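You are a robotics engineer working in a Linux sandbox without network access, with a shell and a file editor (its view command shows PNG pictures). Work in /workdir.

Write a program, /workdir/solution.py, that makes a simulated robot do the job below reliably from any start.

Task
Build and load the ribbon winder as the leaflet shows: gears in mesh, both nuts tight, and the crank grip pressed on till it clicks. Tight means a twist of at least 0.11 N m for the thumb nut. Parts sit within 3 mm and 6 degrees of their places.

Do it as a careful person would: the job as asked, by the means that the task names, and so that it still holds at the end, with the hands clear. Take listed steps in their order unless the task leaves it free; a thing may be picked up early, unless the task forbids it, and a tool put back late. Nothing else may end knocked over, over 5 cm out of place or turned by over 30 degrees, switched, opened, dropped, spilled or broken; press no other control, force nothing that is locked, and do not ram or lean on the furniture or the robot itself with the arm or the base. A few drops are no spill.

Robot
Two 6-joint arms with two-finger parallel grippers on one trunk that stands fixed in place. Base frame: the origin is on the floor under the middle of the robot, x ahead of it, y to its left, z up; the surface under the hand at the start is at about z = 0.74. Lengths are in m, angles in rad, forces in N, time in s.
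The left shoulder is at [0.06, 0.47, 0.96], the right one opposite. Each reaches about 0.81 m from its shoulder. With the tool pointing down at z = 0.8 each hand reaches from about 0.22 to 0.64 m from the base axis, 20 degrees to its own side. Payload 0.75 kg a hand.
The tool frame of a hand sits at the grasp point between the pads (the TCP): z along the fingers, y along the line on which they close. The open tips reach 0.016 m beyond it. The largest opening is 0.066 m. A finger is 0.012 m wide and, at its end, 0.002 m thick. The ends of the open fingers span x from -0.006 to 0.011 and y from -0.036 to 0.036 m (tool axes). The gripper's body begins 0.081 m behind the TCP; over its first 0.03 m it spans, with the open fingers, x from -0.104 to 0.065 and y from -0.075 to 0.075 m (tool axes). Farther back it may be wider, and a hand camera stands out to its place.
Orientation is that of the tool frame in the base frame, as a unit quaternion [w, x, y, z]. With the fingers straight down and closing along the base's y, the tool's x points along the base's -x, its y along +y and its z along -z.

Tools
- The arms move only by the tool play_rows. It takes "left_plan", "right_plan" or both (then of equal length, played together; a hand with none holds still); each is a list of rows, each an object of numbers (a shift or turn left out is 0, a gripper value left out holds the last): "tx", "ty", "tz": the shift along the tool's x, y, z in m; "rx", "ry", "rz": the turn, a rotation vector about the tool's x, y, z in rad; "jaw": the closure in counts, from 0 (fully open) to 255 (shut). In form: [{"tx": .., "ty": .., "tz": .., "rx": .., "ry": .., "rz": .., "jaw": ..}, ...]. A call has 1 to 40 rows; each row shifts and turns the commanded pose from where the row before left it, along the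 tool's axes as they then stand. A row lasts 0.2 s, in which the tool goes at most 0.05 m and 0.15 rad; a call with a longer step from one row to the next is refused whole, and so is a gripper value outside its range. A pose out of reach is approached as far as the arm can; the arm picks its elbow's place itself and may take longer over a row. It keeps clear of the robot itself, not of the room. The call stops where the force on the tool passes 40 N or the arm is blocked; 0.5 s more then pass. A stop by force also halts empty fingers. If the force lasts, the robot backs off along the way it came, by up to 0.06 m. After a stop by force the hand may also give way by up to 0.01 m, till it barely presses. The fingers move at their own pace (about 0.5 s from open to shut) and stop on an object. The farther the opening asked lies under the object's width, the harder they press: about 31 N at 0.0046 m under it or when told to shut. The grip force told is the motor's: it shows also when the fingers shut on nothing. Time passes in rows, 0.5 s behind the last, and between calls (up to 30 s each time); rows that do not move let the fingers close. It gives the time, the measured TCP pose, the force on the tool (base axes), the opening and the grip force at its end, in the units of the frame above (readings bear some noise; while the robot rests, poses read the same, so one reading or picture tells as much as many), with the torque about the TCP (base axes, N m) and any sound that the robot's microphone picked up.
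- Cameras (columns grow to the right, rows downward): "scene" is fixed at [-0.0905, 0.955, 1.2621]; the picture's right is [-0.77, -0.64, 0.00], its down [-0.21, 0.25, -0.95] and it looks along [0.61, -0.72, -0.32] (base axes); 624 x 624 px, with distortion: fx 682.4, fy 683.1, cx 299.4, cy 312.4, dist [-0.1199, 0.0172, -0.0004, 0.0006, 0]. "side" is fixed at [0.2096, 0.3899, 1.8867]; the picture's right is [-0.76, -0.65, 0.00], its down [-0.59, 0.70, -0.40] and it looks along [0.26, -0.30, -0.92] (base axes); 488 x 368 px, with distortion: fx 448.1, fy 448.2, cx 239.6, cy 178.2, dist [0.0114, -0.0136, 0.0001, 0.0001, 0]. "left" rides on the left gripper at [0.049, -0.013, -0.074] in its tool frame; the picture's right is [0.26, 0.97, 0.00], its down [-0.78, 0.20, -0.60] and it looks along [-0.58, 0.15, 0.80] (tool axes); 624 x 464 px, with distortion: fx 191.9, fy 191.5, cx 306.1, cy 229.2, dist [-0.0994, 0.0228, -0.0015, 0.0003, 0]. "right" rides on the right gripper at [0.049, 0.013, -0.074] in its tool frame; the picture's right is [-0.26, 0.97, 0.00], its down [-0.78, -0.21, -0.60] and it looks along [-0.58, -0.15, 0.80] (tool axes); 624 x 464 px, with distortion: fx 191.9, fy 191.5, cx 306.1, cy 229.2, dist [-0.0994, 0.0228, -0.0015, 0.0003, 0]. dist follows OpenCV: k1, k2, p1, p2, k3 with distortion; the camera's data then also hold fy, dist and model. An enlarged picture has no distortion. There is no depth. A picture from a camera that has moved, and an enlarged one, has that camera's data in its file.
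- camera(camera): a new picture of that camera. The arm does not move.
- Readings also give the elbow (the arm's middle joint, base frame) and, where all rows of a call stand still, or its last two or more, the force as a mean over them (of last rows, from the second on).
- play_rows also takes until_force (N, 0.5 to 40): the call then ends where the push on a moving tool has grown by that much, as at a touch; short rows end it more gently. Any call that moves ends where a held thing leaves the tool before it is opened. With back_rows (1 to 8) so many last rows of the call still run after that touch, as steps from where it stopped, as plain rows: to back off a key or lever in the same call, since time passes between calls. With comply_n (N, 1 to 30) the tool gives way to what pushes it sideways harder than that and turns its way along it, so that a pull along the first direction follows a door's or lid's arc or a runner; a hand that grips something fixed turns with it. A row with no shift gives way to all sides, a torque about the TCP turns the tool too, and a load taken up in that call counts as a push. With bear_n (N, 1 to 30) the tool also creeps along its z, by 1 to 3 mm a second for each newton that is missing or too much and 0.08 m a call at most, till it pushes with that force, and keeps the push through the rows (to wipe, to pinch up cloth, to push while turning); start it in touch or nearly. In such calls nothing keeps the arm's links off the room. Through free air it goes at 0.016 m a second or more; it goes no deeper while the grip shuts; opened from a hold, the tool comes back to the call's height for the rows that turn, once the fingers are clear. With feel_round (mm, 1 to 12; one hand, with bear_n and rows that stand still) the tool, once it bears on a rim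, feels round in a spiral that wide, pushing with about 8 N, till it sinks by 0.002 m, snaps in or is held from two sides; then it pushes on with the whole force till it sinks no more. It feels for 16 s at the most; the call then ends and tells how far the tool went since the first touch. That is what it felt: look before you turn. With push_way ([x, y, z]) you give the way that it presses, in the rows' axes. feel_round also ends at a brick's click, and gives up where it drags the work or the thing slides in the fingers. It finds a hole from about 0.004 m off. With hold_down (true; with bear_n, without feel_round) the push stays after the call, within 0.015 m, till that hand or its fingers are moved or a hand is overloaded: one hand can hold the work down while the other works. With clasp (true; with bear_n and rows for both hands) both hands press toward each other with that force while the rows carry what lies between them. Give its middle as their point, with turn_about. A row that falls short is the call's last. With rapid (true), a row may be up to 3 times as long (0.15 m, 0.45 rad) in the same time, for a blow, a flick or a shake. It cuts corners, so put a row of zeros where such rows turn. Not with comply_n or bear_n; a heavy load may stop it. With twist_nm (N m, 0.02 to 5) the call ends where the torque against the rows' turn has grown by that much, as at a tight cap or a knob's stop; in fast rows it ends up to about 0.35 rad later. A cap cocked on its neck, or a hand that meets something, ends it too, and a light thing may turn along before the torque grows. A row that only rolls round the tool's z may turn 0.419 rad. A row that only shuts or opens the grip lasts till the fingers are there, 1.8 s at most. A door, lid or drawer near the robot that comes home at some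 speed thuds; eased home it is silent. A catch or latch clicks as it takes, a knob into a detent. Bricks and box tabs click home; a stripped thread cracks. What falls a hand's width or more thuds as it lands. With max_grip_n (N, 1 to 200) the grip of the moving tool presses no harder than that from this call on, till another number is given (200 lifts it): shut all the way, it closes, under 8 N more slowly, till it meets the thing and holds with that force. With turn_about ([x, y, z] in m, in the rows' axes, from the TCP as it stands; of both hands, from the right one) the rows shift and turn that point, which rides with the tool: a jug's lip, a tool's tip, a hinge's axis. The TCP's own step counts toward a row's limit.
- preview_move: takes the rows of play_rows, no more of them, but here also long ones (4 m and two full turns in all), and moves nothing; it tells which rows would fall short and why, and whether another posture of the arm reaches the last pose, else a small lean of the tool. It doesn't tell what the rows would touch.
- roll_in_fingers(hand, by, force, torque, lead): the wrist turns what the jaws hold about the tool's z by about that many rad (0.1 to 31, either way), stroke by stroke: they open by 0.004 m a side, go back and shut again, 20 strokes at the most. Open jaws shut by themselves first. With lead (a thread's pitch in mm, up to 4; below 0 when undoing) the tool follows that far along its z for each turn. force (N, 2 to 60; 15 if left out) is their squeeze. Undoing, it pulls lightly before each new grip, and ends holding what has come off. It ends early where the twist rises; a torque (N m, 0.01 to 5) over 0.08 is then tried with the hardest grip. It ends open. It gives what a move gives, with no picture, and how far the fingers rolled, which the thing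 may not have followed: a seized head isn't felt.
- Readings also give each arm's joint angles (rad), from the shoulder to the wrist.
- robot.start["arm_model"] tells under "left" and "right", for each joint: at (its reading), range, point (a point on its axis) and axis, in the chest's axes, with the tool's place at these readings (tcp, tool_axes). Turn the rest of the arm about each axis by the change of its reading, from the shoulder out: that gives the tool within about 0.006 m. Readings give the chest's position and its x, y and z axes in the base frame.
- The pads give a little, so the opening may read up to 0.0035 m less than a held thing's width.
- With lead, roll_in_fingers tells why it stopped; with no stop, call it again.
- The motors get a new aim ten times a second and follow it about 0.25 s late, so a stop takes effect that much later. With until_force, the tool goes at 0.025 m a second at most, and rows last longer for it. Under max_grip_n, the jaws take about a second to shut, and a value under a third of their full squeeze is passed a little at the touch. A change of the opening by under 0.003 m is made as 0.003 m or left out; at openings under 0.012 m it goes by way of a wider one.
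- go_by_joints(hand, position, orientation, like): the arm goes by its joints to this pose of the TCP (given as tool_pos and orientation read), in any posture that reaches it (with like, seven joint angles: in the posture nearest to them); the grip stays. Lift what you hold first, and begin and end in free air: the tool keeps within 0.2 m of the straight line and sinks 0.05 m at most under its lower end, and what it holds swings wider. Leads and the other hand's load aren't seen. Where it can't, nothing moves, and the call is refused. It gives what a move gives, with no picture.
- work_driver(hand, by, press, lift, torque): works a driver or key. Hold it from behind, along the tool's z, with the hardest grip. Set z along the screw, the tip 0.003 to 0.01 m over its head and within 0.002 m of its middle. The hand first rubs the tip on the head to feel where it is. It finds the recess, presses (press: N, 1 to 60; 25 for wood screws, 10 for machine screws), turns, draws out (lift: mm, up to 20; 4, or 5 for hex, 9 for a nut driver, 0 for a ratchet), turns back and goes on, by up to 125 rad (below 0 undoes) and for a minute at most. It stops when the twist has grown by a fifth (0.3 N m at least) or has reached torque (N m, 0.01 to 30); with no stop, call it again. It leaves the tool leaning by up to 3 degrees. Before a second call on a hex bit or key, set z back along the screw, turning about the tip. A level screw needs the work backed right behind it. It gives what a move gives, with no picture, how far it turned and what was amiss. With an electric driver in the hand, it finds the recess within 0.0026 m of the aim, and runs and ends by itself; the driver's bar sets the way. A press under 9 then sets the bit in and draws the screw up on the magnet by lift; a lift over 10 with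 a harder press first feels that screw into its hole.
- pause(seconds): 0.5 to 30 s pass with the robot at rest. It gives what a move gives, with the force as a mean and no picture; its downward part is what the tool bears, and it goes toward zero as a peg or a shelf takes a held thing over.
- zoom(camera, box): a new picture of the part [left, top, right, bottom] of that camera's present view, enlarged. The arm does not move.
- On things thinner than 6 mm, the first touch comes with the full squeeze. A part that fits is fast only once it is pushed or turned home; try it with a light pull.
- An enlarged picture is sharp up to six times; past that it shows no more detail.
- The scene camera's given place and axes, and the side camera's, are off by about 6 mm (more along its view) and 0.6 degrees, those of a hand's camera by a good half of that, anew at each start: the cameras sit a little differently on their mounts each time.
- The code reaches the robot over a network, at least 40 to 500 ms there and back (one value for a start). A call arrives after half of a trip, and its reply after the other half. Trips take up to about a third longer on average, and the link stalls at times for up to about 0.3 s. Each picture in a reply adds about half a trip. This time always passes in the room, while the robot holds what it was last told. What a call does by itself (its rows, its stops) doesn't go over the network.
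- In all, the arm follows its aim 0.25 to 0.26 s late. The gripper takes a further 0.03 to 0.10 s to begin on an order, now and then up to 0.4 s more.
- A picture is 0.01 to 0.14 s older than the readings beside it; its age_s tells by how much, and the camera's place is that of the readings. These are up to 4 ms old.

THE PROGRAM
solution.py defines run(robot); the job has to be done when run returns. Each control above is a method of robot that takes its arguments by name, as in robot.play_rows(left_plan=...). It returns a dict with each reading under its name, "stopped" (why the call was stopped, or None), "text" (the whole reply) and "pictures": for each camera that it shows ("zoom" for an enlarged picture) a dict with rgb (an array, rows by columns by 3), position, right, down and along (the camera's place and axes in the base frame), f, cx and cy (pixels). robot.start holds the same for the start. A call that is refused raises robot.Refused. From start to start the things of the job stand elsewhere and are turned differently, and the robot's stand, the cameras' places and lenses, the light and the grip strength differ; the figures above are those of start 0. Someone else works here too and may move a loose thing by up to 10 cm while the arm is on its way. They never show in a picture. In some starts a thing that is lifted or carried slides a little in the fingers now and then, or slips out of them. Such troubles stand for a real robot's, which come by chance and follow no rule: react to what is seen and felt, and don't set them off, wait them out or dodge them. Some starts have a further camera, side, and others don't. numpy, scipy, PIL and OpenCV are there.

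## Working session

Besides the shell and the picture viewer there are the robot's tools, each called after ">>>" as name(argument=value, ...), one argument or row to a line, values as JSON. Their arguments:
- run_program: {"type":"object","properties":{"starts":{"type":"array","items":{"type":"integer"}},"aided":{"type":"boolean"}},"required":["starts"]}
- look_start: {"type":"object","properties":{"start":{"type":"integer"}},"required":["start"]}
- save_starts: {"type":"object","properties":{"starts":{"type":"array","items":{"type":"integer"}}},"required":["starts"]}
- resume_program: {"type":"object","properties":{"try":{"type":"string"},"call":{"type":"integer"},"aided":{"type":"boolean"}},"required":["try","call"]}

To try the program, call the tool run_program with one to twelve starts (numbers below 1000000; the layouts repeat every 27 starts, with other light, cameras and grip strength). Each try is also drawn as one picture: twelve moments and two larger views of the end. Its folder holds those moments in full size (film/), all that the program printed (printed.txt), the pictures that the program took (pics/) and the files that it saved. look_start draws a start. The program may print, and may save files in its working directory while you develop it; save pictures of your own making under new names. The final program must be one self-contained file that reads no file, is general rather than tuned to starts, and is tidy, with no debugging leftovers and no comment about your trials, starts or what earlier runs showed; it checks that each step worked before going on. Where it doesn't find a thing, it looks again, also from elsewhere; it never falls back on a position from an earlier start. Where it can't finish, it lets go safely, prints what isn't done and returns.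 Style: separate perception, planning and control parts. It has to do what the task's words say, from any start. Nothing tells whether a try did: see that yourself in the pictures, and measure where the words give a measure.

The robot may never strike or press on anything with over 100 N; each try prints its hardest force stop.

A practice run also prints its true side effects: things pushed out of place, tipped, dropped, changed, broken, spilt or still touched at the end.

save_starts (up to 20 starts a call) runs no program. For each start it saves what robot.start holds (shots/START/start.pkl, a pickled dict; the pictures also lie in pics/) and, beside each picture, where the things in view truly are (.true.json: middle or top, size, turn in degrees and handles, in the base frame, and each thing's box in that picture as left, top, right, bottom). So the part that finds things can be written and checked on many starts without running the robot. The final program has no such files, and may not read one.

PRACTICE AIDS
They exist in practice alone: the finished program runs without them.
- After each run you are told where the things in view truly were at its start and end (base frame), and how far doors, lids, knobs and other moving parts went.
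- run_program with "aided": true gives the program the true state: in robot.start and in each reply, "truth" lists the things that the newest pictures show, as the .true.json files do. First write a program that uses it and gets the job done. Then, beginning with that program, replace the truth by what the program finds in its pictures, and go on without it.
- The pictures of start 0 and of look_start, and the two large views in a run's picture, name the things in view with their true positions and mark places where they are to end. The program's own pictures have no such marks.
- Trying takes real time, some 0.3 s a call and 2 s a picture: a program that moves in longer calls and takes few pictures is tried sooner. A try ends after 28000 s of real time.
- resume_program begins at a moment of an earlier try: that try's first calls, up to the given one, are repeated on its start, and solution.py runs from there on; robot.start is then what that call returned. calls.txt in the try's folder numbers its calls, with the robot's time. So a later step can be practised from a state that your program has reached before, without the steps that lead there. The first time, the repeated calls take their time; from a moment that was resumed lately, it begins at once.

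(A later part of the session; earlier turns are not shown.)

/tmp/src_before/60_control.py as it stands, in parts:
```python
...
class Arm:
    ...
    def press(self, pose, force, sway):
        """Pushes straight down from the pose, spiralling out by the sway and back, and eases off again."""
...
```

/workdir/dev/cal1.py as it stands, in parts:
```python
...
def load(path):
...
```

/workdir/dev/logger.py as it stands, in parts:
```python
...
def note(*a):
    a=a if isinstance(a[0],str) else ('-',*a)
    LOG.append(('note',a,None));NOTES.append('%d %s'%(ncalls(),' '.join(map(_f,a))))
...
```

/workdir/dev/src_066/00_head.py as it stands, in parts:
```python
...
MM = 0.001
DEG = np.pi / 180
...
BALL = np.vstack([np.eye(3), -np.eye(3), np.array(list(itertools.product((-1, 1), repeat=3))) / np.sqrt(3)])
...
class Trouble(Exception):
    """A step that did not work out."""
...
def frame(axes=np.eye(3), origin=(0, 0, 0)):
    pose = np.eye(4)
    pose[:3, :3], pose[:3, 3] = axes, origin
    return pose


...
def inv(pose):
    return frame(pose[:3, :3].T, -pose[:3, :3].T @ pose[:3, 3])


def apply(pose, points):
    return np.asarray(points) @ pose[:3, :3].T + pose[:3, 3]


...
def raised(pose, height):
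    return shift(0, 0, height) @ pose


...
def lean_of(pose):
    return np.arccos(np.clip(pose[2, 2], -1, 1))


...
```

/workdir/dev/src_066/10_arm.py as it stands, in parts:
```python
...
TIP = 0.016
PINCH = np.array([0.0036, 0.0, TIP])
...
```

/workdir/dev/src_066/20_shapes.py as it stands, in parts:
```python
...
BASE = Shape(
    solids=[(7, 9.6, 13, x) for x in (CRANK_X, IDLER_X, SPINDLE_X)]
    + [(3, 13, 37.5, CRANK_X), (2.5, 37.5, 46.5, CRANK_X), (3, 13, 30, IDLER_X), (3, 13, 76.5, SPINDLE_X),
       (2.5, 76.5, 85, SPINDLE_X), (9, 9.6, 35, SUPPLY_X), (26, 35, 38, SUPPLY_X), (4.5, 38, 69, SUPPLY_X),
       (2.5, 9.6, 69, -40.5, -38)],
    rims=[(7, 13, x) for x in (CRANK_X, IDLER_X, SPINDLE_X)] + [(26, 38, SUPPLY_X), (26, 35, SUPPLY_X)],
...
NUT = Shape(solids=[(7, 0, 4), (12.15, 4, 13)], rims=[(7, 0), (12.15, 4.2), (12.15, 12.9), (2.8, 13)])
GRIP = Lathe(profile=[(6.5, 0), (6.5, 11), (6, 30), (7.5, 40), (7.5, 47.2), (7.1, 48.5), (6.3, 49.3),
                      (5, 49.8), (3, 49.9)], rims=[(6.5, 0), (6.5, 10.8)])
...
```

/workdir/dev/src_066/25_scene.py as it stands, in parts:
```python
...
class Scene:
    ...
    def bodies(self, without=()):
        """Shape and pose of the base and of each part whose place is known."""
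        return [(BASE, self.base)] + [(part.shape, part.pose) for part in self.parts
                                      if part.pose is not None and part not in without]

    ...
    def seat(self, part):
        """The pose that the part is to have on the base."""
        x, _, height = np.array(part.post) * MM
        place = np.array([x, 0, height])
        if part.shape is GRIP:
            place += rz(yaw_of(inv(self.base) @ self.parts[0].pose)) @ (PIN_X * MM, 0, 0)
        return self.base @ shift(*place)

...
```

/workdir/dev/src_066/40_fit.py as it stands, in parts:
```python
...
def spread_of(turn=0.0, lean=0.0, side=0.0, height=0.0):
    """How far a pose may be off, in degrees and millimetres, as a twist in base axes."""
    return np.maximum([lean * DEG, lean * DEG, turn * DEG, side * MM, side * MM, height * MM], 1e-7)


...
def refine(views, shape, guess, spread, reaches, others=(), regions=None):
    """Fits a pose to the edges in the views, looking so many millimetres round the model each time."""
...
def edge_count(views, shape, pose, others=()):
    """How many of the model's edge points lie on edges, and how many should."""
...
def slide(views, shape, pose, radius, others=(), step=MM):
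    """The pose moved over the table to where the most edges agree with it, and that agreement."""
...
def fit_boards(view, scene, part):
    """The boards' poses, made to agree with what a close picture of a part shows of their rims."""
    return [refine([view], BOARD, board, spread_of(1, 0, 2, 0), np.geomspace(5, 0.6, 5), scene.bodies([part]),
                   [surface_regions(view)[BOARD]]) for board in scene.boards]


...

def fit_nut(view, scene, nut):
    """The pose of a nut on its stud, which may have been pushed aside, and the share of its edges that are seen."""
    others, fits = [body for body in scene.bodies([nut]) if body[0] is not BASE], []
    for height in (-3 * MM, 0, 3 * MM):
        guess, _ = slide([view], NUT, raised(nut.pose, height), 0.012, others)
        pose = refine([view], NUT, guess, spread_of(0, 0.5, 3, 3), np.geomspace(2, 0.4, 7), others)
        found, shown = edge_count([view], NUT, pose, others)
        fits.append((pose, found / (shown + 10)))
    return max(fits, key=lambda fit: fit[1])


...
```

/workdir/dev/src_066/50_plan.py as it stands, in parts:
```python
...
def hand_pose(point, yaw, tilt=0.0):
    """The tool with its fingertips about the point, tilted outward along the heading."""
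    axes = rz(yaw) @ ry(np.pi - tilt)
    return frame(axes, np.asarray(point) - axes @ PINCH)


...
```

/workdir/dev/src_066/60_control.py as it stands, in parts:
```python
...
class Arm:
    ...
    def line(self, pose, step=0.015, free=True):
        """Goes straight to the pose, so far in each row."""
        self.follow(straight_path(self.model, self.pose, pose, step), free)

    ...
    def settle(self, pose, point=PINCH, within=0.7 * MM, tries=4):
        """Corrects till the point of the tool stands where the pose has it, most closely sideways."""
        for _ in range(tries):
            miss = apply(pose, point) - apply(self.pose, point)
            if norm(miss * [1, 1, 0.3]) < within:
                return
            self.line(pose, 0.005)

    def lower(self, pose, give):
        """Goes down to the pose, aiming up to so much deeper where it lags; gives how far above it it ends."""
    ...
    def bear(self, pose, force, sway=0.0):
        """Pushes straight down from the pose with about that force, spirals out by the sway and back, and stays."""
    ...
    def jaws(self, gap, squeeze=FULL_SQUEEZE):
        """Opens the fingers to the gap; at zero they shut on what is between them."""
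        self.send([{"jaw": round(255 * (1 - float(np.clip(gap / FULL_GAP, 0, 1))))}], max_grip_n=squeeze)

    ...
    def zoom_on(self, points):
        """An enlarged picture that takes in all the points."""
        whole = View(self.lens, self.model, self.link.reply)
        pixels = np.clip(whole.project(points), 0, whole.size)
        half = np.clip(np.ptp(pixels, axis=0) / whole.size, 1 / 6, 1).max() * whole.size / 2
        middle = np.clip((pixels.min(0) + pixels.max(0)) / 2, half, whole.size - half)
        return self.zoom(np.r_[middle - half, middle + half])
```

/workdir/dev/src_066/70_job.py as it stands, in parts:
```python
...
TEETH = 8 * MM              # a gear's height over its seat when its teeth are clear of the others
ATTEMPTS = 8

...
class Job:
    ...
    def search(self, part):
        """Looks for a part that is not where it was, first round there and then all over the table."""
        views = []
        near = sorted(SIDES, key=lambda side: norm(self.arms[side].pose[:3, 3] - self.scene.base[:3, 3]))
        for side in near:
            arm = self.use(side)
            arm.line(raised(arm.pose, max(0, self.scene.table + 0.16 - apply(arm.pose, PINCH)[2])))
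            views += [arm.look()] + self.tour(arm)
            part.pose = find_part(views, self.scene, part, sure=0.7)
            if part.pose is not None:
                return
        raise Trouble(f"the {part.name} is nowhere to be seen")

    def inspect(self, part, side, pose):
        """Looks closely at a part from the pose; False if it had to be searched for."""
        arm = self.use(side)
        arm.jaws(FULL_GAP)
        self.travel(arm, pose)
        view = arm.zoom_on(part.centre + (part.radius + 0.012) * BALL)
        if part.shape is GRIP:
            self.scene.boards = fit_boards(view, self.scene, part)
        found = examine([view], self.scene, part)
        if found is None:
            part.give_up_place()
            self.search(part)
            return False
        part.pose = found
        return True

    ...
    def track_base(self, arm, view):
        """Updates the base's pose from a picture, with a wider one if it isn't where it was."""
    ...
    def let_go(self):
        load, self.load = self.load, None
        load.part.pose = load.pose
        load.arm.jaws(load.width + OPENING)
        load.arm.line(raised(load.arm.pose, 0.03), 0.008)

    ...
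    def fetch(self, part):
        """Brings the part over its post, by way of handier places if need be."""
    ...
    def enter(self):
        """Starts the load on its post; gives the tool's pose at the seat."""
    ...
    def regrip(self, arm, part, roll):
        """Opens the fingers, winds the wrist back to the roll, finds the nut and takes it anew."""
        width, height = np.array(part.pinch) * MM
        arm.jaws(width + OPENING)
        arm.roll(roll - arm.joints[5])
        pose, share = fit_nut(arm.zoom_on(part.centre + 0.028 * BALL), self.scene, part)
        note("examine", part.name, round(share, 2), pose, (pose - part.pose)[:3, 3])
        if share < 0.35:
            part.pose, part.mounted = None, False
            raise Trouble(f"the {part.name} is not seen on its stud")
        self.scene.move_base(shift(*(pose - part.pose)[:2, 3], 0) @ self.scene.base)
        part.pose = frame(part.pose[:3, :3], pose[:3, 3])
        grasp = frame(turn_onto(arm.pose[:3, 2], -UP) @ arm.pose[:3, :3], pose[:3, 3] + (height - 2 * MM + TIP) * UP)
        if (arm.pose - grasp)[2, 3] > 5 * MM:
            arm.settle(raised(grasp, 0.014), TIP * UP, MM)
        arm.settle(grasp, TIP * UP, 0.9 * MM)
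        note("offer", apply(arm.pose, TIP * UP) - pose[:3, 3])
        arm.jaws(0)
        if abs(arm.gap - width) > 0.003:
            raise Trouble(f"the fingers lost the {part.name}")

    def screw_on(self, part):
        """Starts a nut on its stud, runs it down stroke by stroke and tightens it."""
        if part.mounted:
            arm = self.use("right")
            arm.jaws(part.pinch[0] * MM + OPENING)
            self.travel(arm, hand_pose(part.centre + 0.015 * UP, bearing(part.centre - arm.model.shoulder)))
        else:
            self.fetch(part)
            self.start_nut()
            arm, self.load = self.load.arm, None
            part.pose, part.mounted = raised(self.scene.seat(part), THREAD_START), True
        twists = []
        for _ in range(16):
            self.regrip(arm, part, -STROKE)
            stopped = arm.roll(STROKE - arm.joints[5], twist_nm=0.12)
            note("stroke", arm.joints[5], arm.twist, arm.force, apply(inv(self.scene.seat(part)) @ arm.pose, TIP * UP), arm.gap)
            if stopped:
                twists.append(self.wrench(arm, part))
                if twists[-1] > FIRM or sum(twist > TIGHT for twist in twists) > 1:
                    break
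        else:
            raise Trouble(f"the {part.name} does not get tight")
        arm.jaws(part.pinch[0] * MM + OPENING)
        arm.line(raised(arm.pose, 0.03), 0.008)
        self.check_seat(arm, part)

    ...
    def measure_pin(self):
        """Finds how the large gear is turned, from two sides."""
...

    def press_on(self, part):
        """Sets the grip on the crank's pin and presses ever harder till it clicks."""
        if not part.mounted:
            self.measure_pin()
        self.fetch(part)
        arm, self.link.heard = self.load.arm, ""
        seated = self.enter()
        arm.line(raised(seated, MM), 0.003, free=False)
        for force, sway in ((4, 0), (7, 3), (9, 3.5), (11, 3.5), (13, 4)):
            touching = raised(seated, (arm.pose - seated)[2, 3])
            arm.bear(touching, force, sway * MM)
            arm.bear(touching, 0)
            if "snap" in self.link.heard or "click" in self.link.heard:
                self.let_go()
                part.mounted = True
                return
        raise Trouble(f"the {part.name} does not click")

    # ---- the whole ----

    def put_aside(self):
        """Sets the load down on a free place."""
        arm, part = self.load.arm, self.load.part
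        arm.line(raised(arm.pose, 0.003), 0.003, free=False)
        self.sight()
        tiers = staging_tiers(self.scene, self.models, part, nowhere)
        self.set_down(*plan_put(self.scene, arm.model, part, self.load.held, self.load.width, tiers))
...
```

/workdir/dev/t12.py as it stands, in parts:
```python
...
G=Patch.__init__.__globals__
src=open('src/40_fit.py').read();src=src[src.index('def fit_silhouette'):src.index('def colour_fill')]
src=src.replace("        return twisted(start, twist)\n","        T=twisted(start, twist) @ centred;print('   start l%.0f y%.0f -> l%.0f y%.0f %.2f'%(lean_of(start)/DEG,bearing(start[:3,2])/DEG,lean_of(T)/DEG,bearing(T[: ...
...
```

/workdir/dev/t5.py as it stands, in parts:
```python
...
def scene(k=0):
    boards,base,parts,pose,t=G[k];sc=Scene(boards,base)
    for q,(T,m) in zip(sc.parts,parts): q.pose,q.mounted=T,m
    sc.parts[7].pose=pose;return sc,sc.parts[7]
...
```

```bash
cd /workdir; python - <<'EOF'
from PIL import Image,ImageDraw
import glob
ns=[566,594,597,600,615,637,640,676,679,698,732,736,746,749,770,772,779,782,784,801,818,837,839,857,871]
fs=[glob.glob('runs/066_start331/pics/%03d_*.png'%n)[0] for n in ns]
c=5;w=380;h=285
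W=Image.new('RGB',(w*c,h*5))
for k,f in enumerate(fs):
    i=Image.open(f).convert('RGB').resize((w,h));ImageDraw.Draw(i).text((4,4),f.split('/')[-1],fill=(255,0,255));W.paste(i,(k%c*w,k//c*h))
W.save('/tmp/a.png')
EOF
for r in 062_start232 062_start236 064_start240 064_start254 064_start239 064_start241 064_start242; do echo $r; awk '/check large gear </{f=1} f&&/ press [1-9]|entry|offer|trouble|held crank/' runs/$r/notes.txt | cut -c1-120 | grep -v "roll" | head -24; done
```

```text
062_start232
406 held crank grip 0.8 <448.3 -207.3 789.8 y-97 l90.8>
431 held crank grip 0.87 <443.8 -218.0 783.6 y-130 l87.8>
451 held crank grip 0.75 <447.4 -215.6 777.8 y132 l0.6>
475 held crank grip 0.81 <363.9 -132.3 843.6 y9 l0.7>
478 held crank grip 0.78 <364.8 -132.6 798.2 y9 l1.1>
486 offer [0.2 0.1 3.4]
488 entry -4.364 [0.3 0.4 4.3]
490 press 4 (0.4 -0.5 -0.0|2.1 0.5 -0.1) [1.5 2.6 9.1] 
492 press 7 (-0.2 0.1 -0.1|0.2 -2.2 -0.6) [-1.8 -2.9 12.5] 
494 press 9 (-1.0 0.9 -0.1|-3.6 -4.0 -10.6) [2.1 1.6 6.8] 
496 press 11 (0.0 0.1 -0.1|0.3 -2.2 -2.3) [3.1 2.1 17.0] snap
539 offer [0.7 0.9 2.6]
541 entry -7.489 [2.1 -2.7 -0.9]
062_start236
589 held crank grip 0.77 <477.6 -253.5 781.7 y167 l5.5>
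614 held crank grip 0.8 <370.6 -94.8 839.8 y24 l1.8>
617 held crank grip 0.72 <370.2 -95.8 792.0 y25 l0.6>
626 offer [0.5 1.2 3.7]
628 entry -7.255 [-0.9 2.4 0.1]
630 press 4 (-0.2 0.2 -0.0|-2.1 -0.5 -1.4) [-3.8 -2.6 15.0] 
632 press 7 (-0.3 0.0 0.2|-2.1 -0.5 -0.2) [-2.8 0.4 20.8] 
634 press 9 (-0.4 0.1 0.2|-2.1 -0.5 -0.2) [1.0 3.8 23.8] 
636 press 11 (-0.2 -0.1 -0.0|-2.0 -0.5 -0.2) [2.1 3.0 25.7] 
638 press 13 (-0.4 -0.2 0.2|-2.1 -0.4 -0.2) [-2.2 1.5 27.1] 
639 trouble the crank grip does not click
641 held crank grip 0.41 <362.4 -99.0 762.1 y23 l23.1>
643 held crank grip 0.32 <482.1 -260.9 763.7 y-24 l0.5>
673 held crank grip 0.78 <371.1 -93.5 843.0 y25 l0.9>
676 held crank grip 0.72 <371.0 -94.8 790.7 y25 l0.6>
685 offer [0.5 0.8 2.9]
687 entry -6.291 [-0.4 -1.3 -0.5]
689 press 4 (0.2 -0.1 -0.0|-0.4 -0.8 -0.1) [0.4 2.6 5.3] 
691 press 7 (-0.1 -0.3 0.1|-1.2 0.5 -1.9) [4.1 7.0 11.2] snap
719 offer [-0.0 0.2 2.7]
721 entry -6.667 [-6.4 7.3 -1.1]
064_start240
474 held crank grip 0.88 <465.6 -253.9 776.3 y179 l89.8>
493 held crank grip 0.82 <466.8 -230.0 771.0 y-59 l1.4>
514 held crank grip 0.76 <358.7 -86.7 841.6 y21 l1.2>
517 held crank grip 0.69 <355.7 -83.7 793.7 y22 l0.8>
526 offer [-1.0 0.8 3.1]
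528 entry -6.05 [0.9 2.1 0.1]
530 press 4 (0.1 -0.1 -0.1|0.5 -0.8 -0.4) [1.5 2.5 5.8] 
532 press 7 (-0.7 0.4 -0.0|-1.4 -2.2 -5.1) [2.2 2.9 8.7] 
534 press 9 (-0.2 -0.1 0.0|-0.5 -1.6 -0.2) [-1.1 -1.7 18.1] 
536 press 11 (-0.4 0.1 -0.2|-0.3 -0.9 -6.2) [3.3 3.9 10.3] snap
561 offer [-0.6 1.0 3.7]
563 entry -8.943 [2.1 -2.9 -1.1]
064_start254
468 held crank grip 0.77 <377.7 -141.4 766.3 y169 l1.8>
491 held crank grip 0.77 <330.3 -65.1 841.2 y10 l0.5>
494 held crank grip 0.73 <328.1 -65.3 792.4 y10 l0.7>
503 offer [0.3 0.1 2.9]
505 entry -7.591 [0.1 0.7 -0.7]
507 press 4 (-0.0 -0.1 0.1|-0.5 -1.1 -0.8) [1.3 2.1 6.3] 
509 press 7 (-1.0 0.4 0.1|-1.5 -1.9 -7.1) [0.2 1.1 6.9] 
511 press 9 (-1.1 0.4 0.1|-1.3 -3.1 -4.6) [0.2 0.2 13.7] 
513 press 11 (-0.8 0.4 0.4|-1.1 -3.2 -1.7) [-4.4 -8.6 16.6] 
515 press 13 (-0.8 0.4 0.4|-1.4 -3.7 -1.2) [-0.3 -0.8 21.7] 
516 trouble the crank grip does not click
518 held crank grip 0.51 <333.5 -60.2 755.1 y10 l12.6>
520 held crank grip 0.59 <379.1 -139.1 755.2 y0 l4.3>
556 held crank grip 0.75 <363.8 -117.2 768.4 y146 l4.9>
580 held crank grip 0.76 <328.7 -64.6 836.9 y11 l0.4>
583 held crank grip 0.72 <332.5 -66.5 794.2 y10 l0.7>
591 offer [-0.7 0.0 1.6]
593 entry -6.87 [2.0 1.9 -0.4]
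595 press 4 (0.1 -0.2 0.1|0.3 -0.3 -0.7) [-2.0 -2.2 5.0] 
597 press 7 (-1.0 0.6 0.1|-2.3 -2.9 -8.0) [0.6 0.9 6.1] 
599 press 9 (-0.7 0.5 0.0|-1.9 -2.9 -5.6) [1.1 3.4 11.9] 
601 press 11 (-0.4 0.3 0.1|-1.4 -2.9 -3.8) [-1.3 -0.8 13.8] 
603 press 13 (-0.5 0.4 0.4|-1.4 -3.2 -1.9) [-1.8 -3.3 19.7] snap
628 offer [0.0 0.2 4.2]
064_start239
473 held crank grip 0.66 <323.4 -117.3 760.5 y0 l11.0>
475 held crank grip 0.68 <329.2 -113.7 755.9 y0 l0.2>
497 held crank grip 0.81 <423.5 -68.3 843.0 y5 l0.8>
500 held crank grip 0.77 <421.7 -69.6 796.6 y5 l0.8>
506 offer [-0.2 0.0 3.0]
508 entry -7.406 [3.0 3.7 0.0]
510 press 4 (0.0 -0.0 0.2|0.1 0.7 -0.8) [3.1 3.5 5.4] 
512 press 7 (-0.4 0.3 0.1|-0.2 -1.0 -2.6) [3.7 3.4 14.3] snap
541 offer [1.6 1.1 3.2]
543 entry -7.413 [0.0 -1.7 -0.5]
064_start241
432 held crank grip 0.66 <449.9 -217.0 773.3 y24 l0.4>
456 held crank grip 0.82 <350.5 -84.1 839.2 y21 l0.5>
459 held crank grip 0.76 <351.8 -83.2 793.5 y21 l0.7>
466 offer [0.3 0.0 2.5]
468 entry -4.027 [2.9 3.8 1.1]
470 press 4 (-0.2 0.3 -0.2|-1.4 -1.4 -1.0) [-5.5 -5.7 5.6] 
472 press 7 (-0.1 0.3 0.2|-0.7 -0.7 -1.8) [3.2 4.6 13.0] snap
500 offer [-1.9 0.1 2.7]
502 entry -6.504 [-4.4 5.1 -1.6]
064_start242
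443 held crank grip 0.86 <436.9 -225.6 782.5 y-120 l88.7>
465 held crank grip 0.78 <469.0 -229.3 775.0 y-58 l1.7>
486 held crank grip 0.83 <353.5 -108.2 840.6 y11 l2.0>
489 held crank grip 0.79 <351.7 -108.1 795.6 y10 l1.3>
498 offer [0.3 -0.6 4.4]
500 entry -7.935 [-1.4 1.0 -1.7]
502 press 4 (0.0 -0.1 0.0|-0.4 0.2 -0.3) [0.4 0.0 5.5] 
504 press 7 (-0.3 0.4 0.1|-0.4 -1.3 -2.1) [0.9 -0.8 11.7] snap
527 offer [0.6 -0.3 3.7]
529 entry -6.587 [-6.6 9.5 -1.5]
```

View /tmp/a.png

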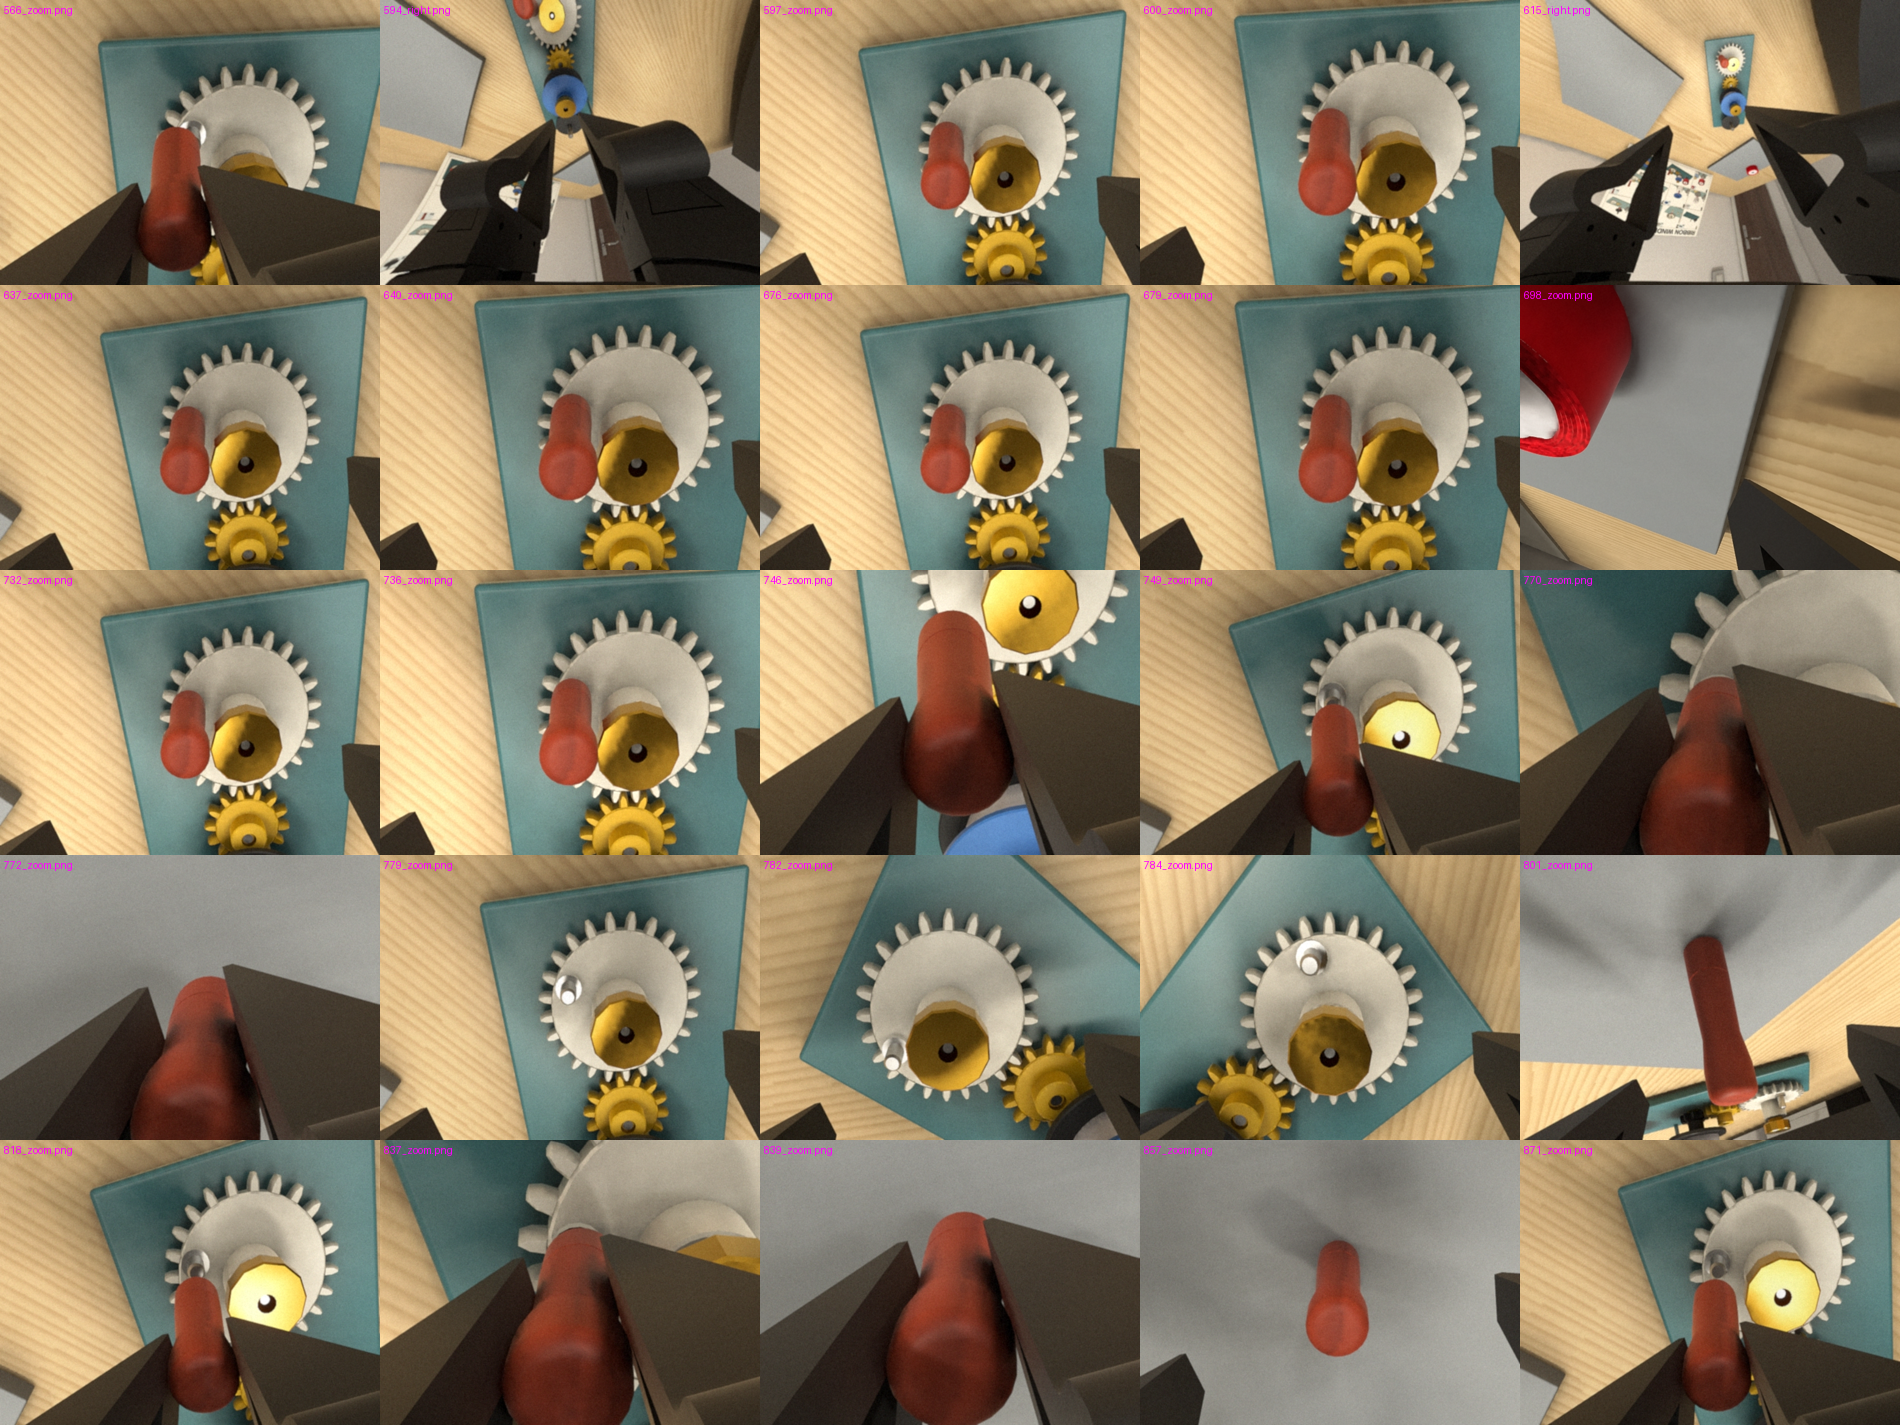

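```bash
cd /workdir; grep -n "^PINCH\|^TIP\|TIP =" src/10_arm.py; grep -n "def finger_hulls" -A14 src/10_arm.py; ls runs/064_start254/*.pkl runs/064_start264/*.pkl; grep -n " state " runs/064_start254/notes.txt runs/064_start264/notes.txt runs/062_start236/notes.txt; cat dev/rest.py
python - <<'EOF'
def sub(f,a,b):
    s=open(f).read();assert s.count(a)==1,(f,a);open(f,'w').write(s.replace(a,b))
sub('src/40_fit.py','''def fit_nut(view, scene, nut):
    """The pose of a nut on its stud, which may have been pushed aside, and the share of its edges that are seen."""
    others, fits = [body for body in scene.bodies([nut]) if body[0] is not BASE], []
    for height in (-3 * MM, 0, 3 * MM):
        guess, _ = slide([view], NUT, raised(nut.pose, height), 0.012, others)
        pose = refine([view], NUT, guess, spread_of(0, 0.5, 3, 3), np.geomspace(2, 0.4, 7), others)
        found, shown = edge_count([view], NUT, pose, others)
''','''def fit_mounted(view, scene, part):
    """The pose of a part whose post may have been pushed aside, and the share of its edges that are seen."""
    others, fits = [body for body in scene.bodies([part]) if body[0] is not BASE], []
    for height in (-3 * MM, 0, 3 * MM):
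        guess, _ = slide([view], part.shape, raised(part.pose, height), 0.012, others)
        pose = refine([view], part.shape, guess, spread_of(0, 0.5, 3, 3), np.geomspace(2, 0.4, 7), others)
        found, shown = edge_count([view], part.shape, pose, others)
''')
J='src/70_job.py'
sub(J,'fit_nut(arm','fit_mounted(arm')
sub(J,'''        if part.shape is GRIP:
            self.scene.boards = fit_boards(view, self.scene, part)
''','''        if part.mounted:
            self.track_base(arm, view)
        elif part.shape is GRIP:
            self.scene.boards = fit_boards(view, self.scene, part)
''')
s=open(J).read();a=s.index('    def press_on(self, part):');b=s.index('    # ---- the whole ----')
s=s[:a]+'''    def press(self, arm, pose, steps):
        """Presses down over the pose with each force and sway in turn; gives whether a click came."""
        for force, sway in steps:
            touching = raised(pose, (arm.pose - pose)[2, 3])
            arm.bear(touching, force, sway * MM)
            arm.bear(touching, 0)
            if "snap" in self.link.heard or "click" in self.link.heard:
                return True
        return False

    def press_top(self, arm, part):
        """Presses on the top of the grip, where it stands on its pin, till it clicks."""
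        tips, axes = np.array([PINCH[0], 0, TIP]), arm.pose[:3, :3]

        def on_top():
            return frame(axes, apply(part.pose, 2 * part.middle) - axes @ tips)

        part.pose = raised(self.scene.seat(part), MM)
        arm.line(raised(on_top(), 0.012), 0.008)
        part.pose, share = fit_mounted(arm.zoom_on(part.centre + 0.04 * BALL), self.scene, part)
        note("check", part.name, round(share, 2), part.pose, inv(self.scene.seat(part)) @ part.pose)
        if share < 0.3:
            part.pose, part.mounted = None, False
            raise Trouble(f"the {part.name} is not seen on its pin")
        arm.jaws(0.004)
        arm.settle(raised(on_top(), 0.005), tips, MM)
        arm.lower(on_top(), 0.004)
        note("offer", apply(arm.pose, tips) - apply(part.pose, 2 * part.middle), arm.gap, lean_of(arm.pose) / DEG)
        clicked = self.press(arm, on_top(), ((5, 0), (8, 2), (11, 2), (14, 2.5)))
        arm.line(raised(arm.pose, 0.02), 0.004, free=False)
        if not clicked:
            raise Trouble(f"the {part.name} does not click")

    def press_on(self, part):
        """Sets the grip on the crank's pin and presses it home: as it is held, or else on its top."""
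        if not part.mounted:
            self.measure_pin()
        self.fetch(part)
        arm, self.link.heard = self.load.arm, ""
        seated = self.enter()
        arm.line(raised(seated, MM), 0.003, free=False)
        clicked = self.press(arm, seated, ((4, 0), (7, 3)))
        self.let_go()
        part.mounted = True
        if not clicked:
            self.press_top(arm, part)

'''+s[b:]
s=s.replace("ATTEMPTS = 8","ATTEMPTS = 10")
open(J,'w').write(s)
EOF
```

```text
13:TIP = 0.016
14:PINCH = np.array([0.0036, 0.0, TIP])
121:def finger_hulls(gap):
122-    hulls = []
123-    for sign in (1, -1):
124-        hulls.append(Hull(finger_ridges(0, gap, sign), finger_ridges(0.06, gap, sign)))
125-        knuckle = [finger_ridges(back, gap, sign) for back in (0.045, 0.097)]
126-        knuckle[0][1:3, 0] += 0.002
127-        knuckle[1][1:3, 0] += 0.006
128-        hulls.append(Hull(*knuckle))
129-    return hulls
130-
131-
132-BODY_HULLS = [Hull.box((-0.107, 0.068), (-0.078, 0.078), (-0.14, -0.078)),
133-              Hull.box((0.03, 0.068), (-0.032, 0.032), (-0.09, -0.068))]
134-
runs/064_start254/log.pkl
runs/064_start254/state_crank_grip.pkl
runs/064_start254/state_crank_nut.pkl
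runs/064_start254/state_empty_core.pkl
runs/064_start254/state_geared_spindle.pkl
runs/064_start254/state_large_gear.pkl
runs/064_start254/state_small_gear.pkl
runs/064_start254/state_spindle_nut.pkl
runs/064_start254/state_supply_roll.pkl
runs/064_start254/state_survey.pkl
runs/064_start254/state_top_flange.pkl
runs/064_start264/log.pkl
runs/064_start264/state_crank_grip.pkl
runs/064_start264/state_crank_nut.pkl
runs/064_start264/state_empty_core.pkl
runs/064_start264/state_geared_spindle.pkl
runs/064_start264/state_large_gear.pkl
runs/064_start264/state_small_gear.pkl
runs/064_start264/state_spindle_nut.pkl
runs/064_start264/state_supply_roll.pkl
runs/064_start264/state_survey.pkl
runs/064_start264/state_top_flange.pkl
runs/064_start254/notes.txt:2:30 state survey
runs/064_start254/notes.txt:22:81 state large_gear
runs/064_start254/notes.txt:38:110 state small_gear
runs/064_start254/notes.txt:58:147 state geared_spindle
runs/064_start254/notes.txt:78:185 state empty_core
runs/064_start254/notes.txt:97:220 state top_flange
runs/064_start254/notes.txt:143:351 state spindle_nut
runs/064_start254/notes.txt:182:446 state crank_nut
runs/064_start254/notes.txt:241:606 state crank_grip
runs/064_start254/notes.txt:257:636 state supply_roll
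runs/064_start264/notes.txt:2:30 state survey
runs/064_start264/notes.txt:28:105 state large_gear
runs/064_start264/notes.txt:42:130 state small_gear
runs/064_start264/notes.txt:63:168 state geared_spindle
runs/064_start264/notes.txt:83:205 state empty_core
runs/064_start264/notes.txt:97:232 state top_flange
runs/064_start264/notes.txt:137:345 state spindle_nut
runs/064_start264/notes.txt:176:438 state crank_nut
runs/064_start264/notes.txt:225:554 state crank_grip
runs/064_start264/notes.txt:241:583 state supply_roll
runs/062_start236/notes.txt:2:30 state survey
runs/062_start236/notes.txt:25:102 state large_gear
runs/062_start236/notes.txt:42:136 state small_gear
runs/062_start236/notes.txt:63:173 state geared_spindle
runs/062_start236/notes.txt:103:301 state empty_core
runs/062_start236/notes.txt:120:335 state top_flange
runs/062_start236/notes.txt:159:437 state spindle_nut
runs/062_start236/notes.txt:204:565 state crank_nut
runs/062_start236/notes.txt:252:694 state crank_grip
runs/062_start236/notes.txt:268:727 state supply_roll
# resume from a saved state and do the remaining parts
_mount=Job.mount
def _m(job,part):
    _mount(job,part);note('done',part.name,job.link.reply['time_s'],*truth(job,part.name if part.shape is not NUT else 'thumb nut'));save_state(job,part.name.replace(' ','_'))
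Job.mount=_m
@guarded
def run(robot):
    job=load_state(robot,STATE)
    try:
        for p in job.scene.parts[FIRST:LAST]: job.mount(p)
    except MISHAPS as t: print('stopped',t)
    job.finish()
```

```bash
cd /workdir; python - <<'EOF'
J='src/70_job.py';s=open(J).read()
s=s.replace("        tips, axes = np.array([PINCH[0], 0, TIP]), arm.pose[:3, :3]\n","        axes = arm.pose[:3, :3]\n").replace("axes @ tips)","axes @ PINCH)").replace("0.005), tips, MM)","0.005), within=MM)").replace("apply(arm.pose, tips)","apply(arm.pose, PINCH)")
open(J,'w').write(s)
EOF
grep -n "tips" src/70_job.py; sh dev/mkrest.sh 064_start254/state_crank_nut 7 8
```

```text
(no output)
```

>>> resume_program(
  try="064_start254",
  call=446,
)

```text
start 254: the program ran to its end; ended at 947 s after 79 calls; force stops 0; side effects: none; picture: runs/067_start254/film.png
truly, at the start (base frame, m): winder base middle [0.513, -0.033, 0.783], turned -166.0 degrees; large gear middle [0.61, -0.197, 0.766], turned -91.0 degrees; small gear middle [0.496, -0.278, 0.763], turned -76.0 degrees; geared spindle middle [0.565, 0.225, 0.785], turned 85.0 degrees; empty core middle [0.497, 0.236, 0.766], turned -88.0 degrees; top flange middle [0.618, 0.346, 0.76], turned -88.0 degrees; supply roll middle [0.514, 0.33, 0.766], turned -60.0 degrees; thumb nut middle [0.438, 0.104, 0.747], turned 78.0 degrees; thumb nut middle [0.531, -0.208, 0.76], turned -57.0 degrees; crank grip middle [0.526, -0.383, 0.747], turned 145.0 degrees; gear board middle [0.55, -0.241, 0.747], turned -91.0 degrees; spool board middle [0.555, 0.288, 0.747], turned -88.0 degrees
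truly, at the end (base frame, m): winder base middle [0.395, -0.026, 0.783], turned -170.0 degrees; large gear middle [0.324, -0.038, 0.765], turned -85.0 degrees; small gear middle [0.372, -0.03, 0.762], turned -59.0 degrees; geared spindle middle [0.402, -0.025, 0.784], turned 37.0 degrees; empty core middle [0.402, -0.024, 0.79], turned -123.0 degrees; top flange middle [0.402, -0.024, 0.809], turned -139.0 degrees; supply roll middle [0.514, 0.33, 0.766], turned -60.0 degrees; thumb nut middle [0.324, -0.038, 0.784], turned -151.0 degrees; thumb nut middle [0.402, -0.025, 0.823], turned 108.0 degrees; crank grip middle [0.326, -0.059, 0.788], turned 12.0 degrees; hair clip box middle [0.31, -0.655, 0.756], turned -90.0 degrees; shipping label middle [0.415, -0.7, 0.815], turned -90.0 degrees; satin petal box middle [0.21, -0.655, 0.755], turned -91.0 degrees; label feeder middle [0.441, -0.7, 0.777], turned -90.0 degrees; spool board middle [0.555, 0.288, 0.747], turned -88.0 degrees; gear board middle [0.55, -0.241, 0.747], turned -91.0 degrees
```

```bash
cd /workdir; cut -c1-170 runs/067_start254/notes.txt | tail -26
```

```text
452 check large gear <326.8 -41.3 751.0 y-82 l0.7>
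455 examine crank grip 0.89 <540.7 -361.2 744.4 y-25 l89.3>
464 take crank grip (-0.5 -0.2 -0.0|0.4 -1.3 -0.9) 0.014 0.03 <521.2 -399.3 756.9 y-116 l135.7>
466 gap 0.0134
469 held crank grip 0.72 <378.4 -140.7 762.9 y-35 l3.3>
481 examine crank grip 0.77 <377.1 -139.5 737.7 y0 l0.5>
489 take crank grip (-0.1 -0.0 -0.0|0.4 1.6 1.9) 0.014 0.03 <379.1 -136.7 787.3 y-132 l179.5>
491 gap 0.0138
494 held crank grip 0.78 <326.6 -64.4 837.5 y11 l1.4>
495 base 0.73 <397.5 -29.1 739.0 y-170 l0.6> (0.1 0.1 -0.1|-0.5 -0.7 1.1)
497 held crank grip 0.73 <327.3 -65.8 791.2 y10 l1.0>
497 base 0.63 <397.4 -28.6 738.4 y-170 l0.8> (-0.2 -0.2 -0.1|-0.0 0.5 -0.6)
503 offer [1.5 0.1 2.1]
505 entry -6.035 [-0.6 -1.6 -0.3]
507 press 4 (-0.1 0.1 0.1|-1.2 -1.0 -1.2) [0.1 1.9 3.0] 
508 press 0 (-0.2 0.1 0.0|-1.6 -1.3 -1.2) [2.8 1.4 -1.7] 
509 press 7 (-0.7 0.4 0.2|-1.8 -2.1 -6.3) [-1.0 0.3 6.7] 
510 press 0 (-0.6 0.3 0.2|-1.8 -1.8 -6.0) [-1.0 -1.6 -0.6] 
514 check crank grip 0.72 <329.2 -61.8 761.3 y-170 l0.5> <-0.1 -1.2 -0.4 y-0 l0.7>
517 offer [0.4 0.6 0.3] 0.0032 177.2
518 press 5 (0.2 -0.1 0.0|-0.5 0.2 -0.4) [0.1 1.7 10.4] 
519 press 0 (-0.0 -0.1 0.1|0.1 -1.0 0.4) [2.5 4.5 3.2] 
520 press 8 (-0.2 -0.1 0.1|0.4 -1.6 -1.5) [1.7 2.1 12.6] snap
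521 press 0 (-0.3 -0.0 0.1|0.2 -1.2 0.1) [-3.4 -5.0 -1.3] snap
522 done crank grip 939.1
522 state crank_grip
```

```bash
cd /workdir; ls runs/066_start325/pics/*.png | tail -32 | xargs -n1 basename | tr '\n' ' '; echo;  ls runs/066_start324/pics/*.png | tail -26 | xargs -n1 basename | tr '\n' ' '; python - <<'EOF'
from PIL import Image,ImageDraw
import glob,json
fs=[f for f in sorted(glob.glob('runs/066_start325/pics/*.png'))[-32:] if 'zoom' in f][:15]+[f for f in sorted(glob.glob('runs/066_start324/pics/*.png'))[-26:] if 'zoom' in f][-15:]
c=5;w=380;h=285
W=Image.new('RGB',(w*c,h*6))
for k,f in enumerate(fs):
    p=json.load(open(f[:-3]+'json'))
    i=Image.open(f).convert('RGB').resize((w,h));ImageDraw.Draw(i).text((4,4),f[14:17]+' '+f.split('/')[-1]+' '+str([round(x,3) for x in p['position']]),fill=(255,0,255));W.paste(i,(k%c*w,k//c*h))
W.save('/tmp/a.png')
EOF
```

```text
452_zoom.png 467_zoom.png 470_zoom.png 472_zoom.png 475_zoom.png 488_zoom.png 495_zoom.png 511_zoom.png 513_zoom.png 517_right.png 520_zoom.png 523_zoom.png 526_zoom.png 528_right.png 530_right.png 532_right.png 534_right.png 536_right.png 538_right.png 540_right.png 543_zoom.png 555_zoom.png 557_zoom.png 570_zoom.png 581_zoom.png 582_right.png 584_zoom.png 607_zoom.png 617_zoom.png 618_left.png 620_zoom.png 633_zoom.png 
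607_zoom.png 617_zoom.png 618_right.png 620_zoom.png 641_zoom.png 656_zoom.png 662_right.png 665_zoom.png 667_right.png 669_right.png 671_right.png 673_right.png 675_right.png 677_right.png 679_right.png 683_zoom.png 696_zoom.png 697_left.png 699_zoom.png 701_zoom.png 714_right.png 717_zoom.png 731_zoom.png 732_right.png 734_zoom.png 747_zoom.png 
```

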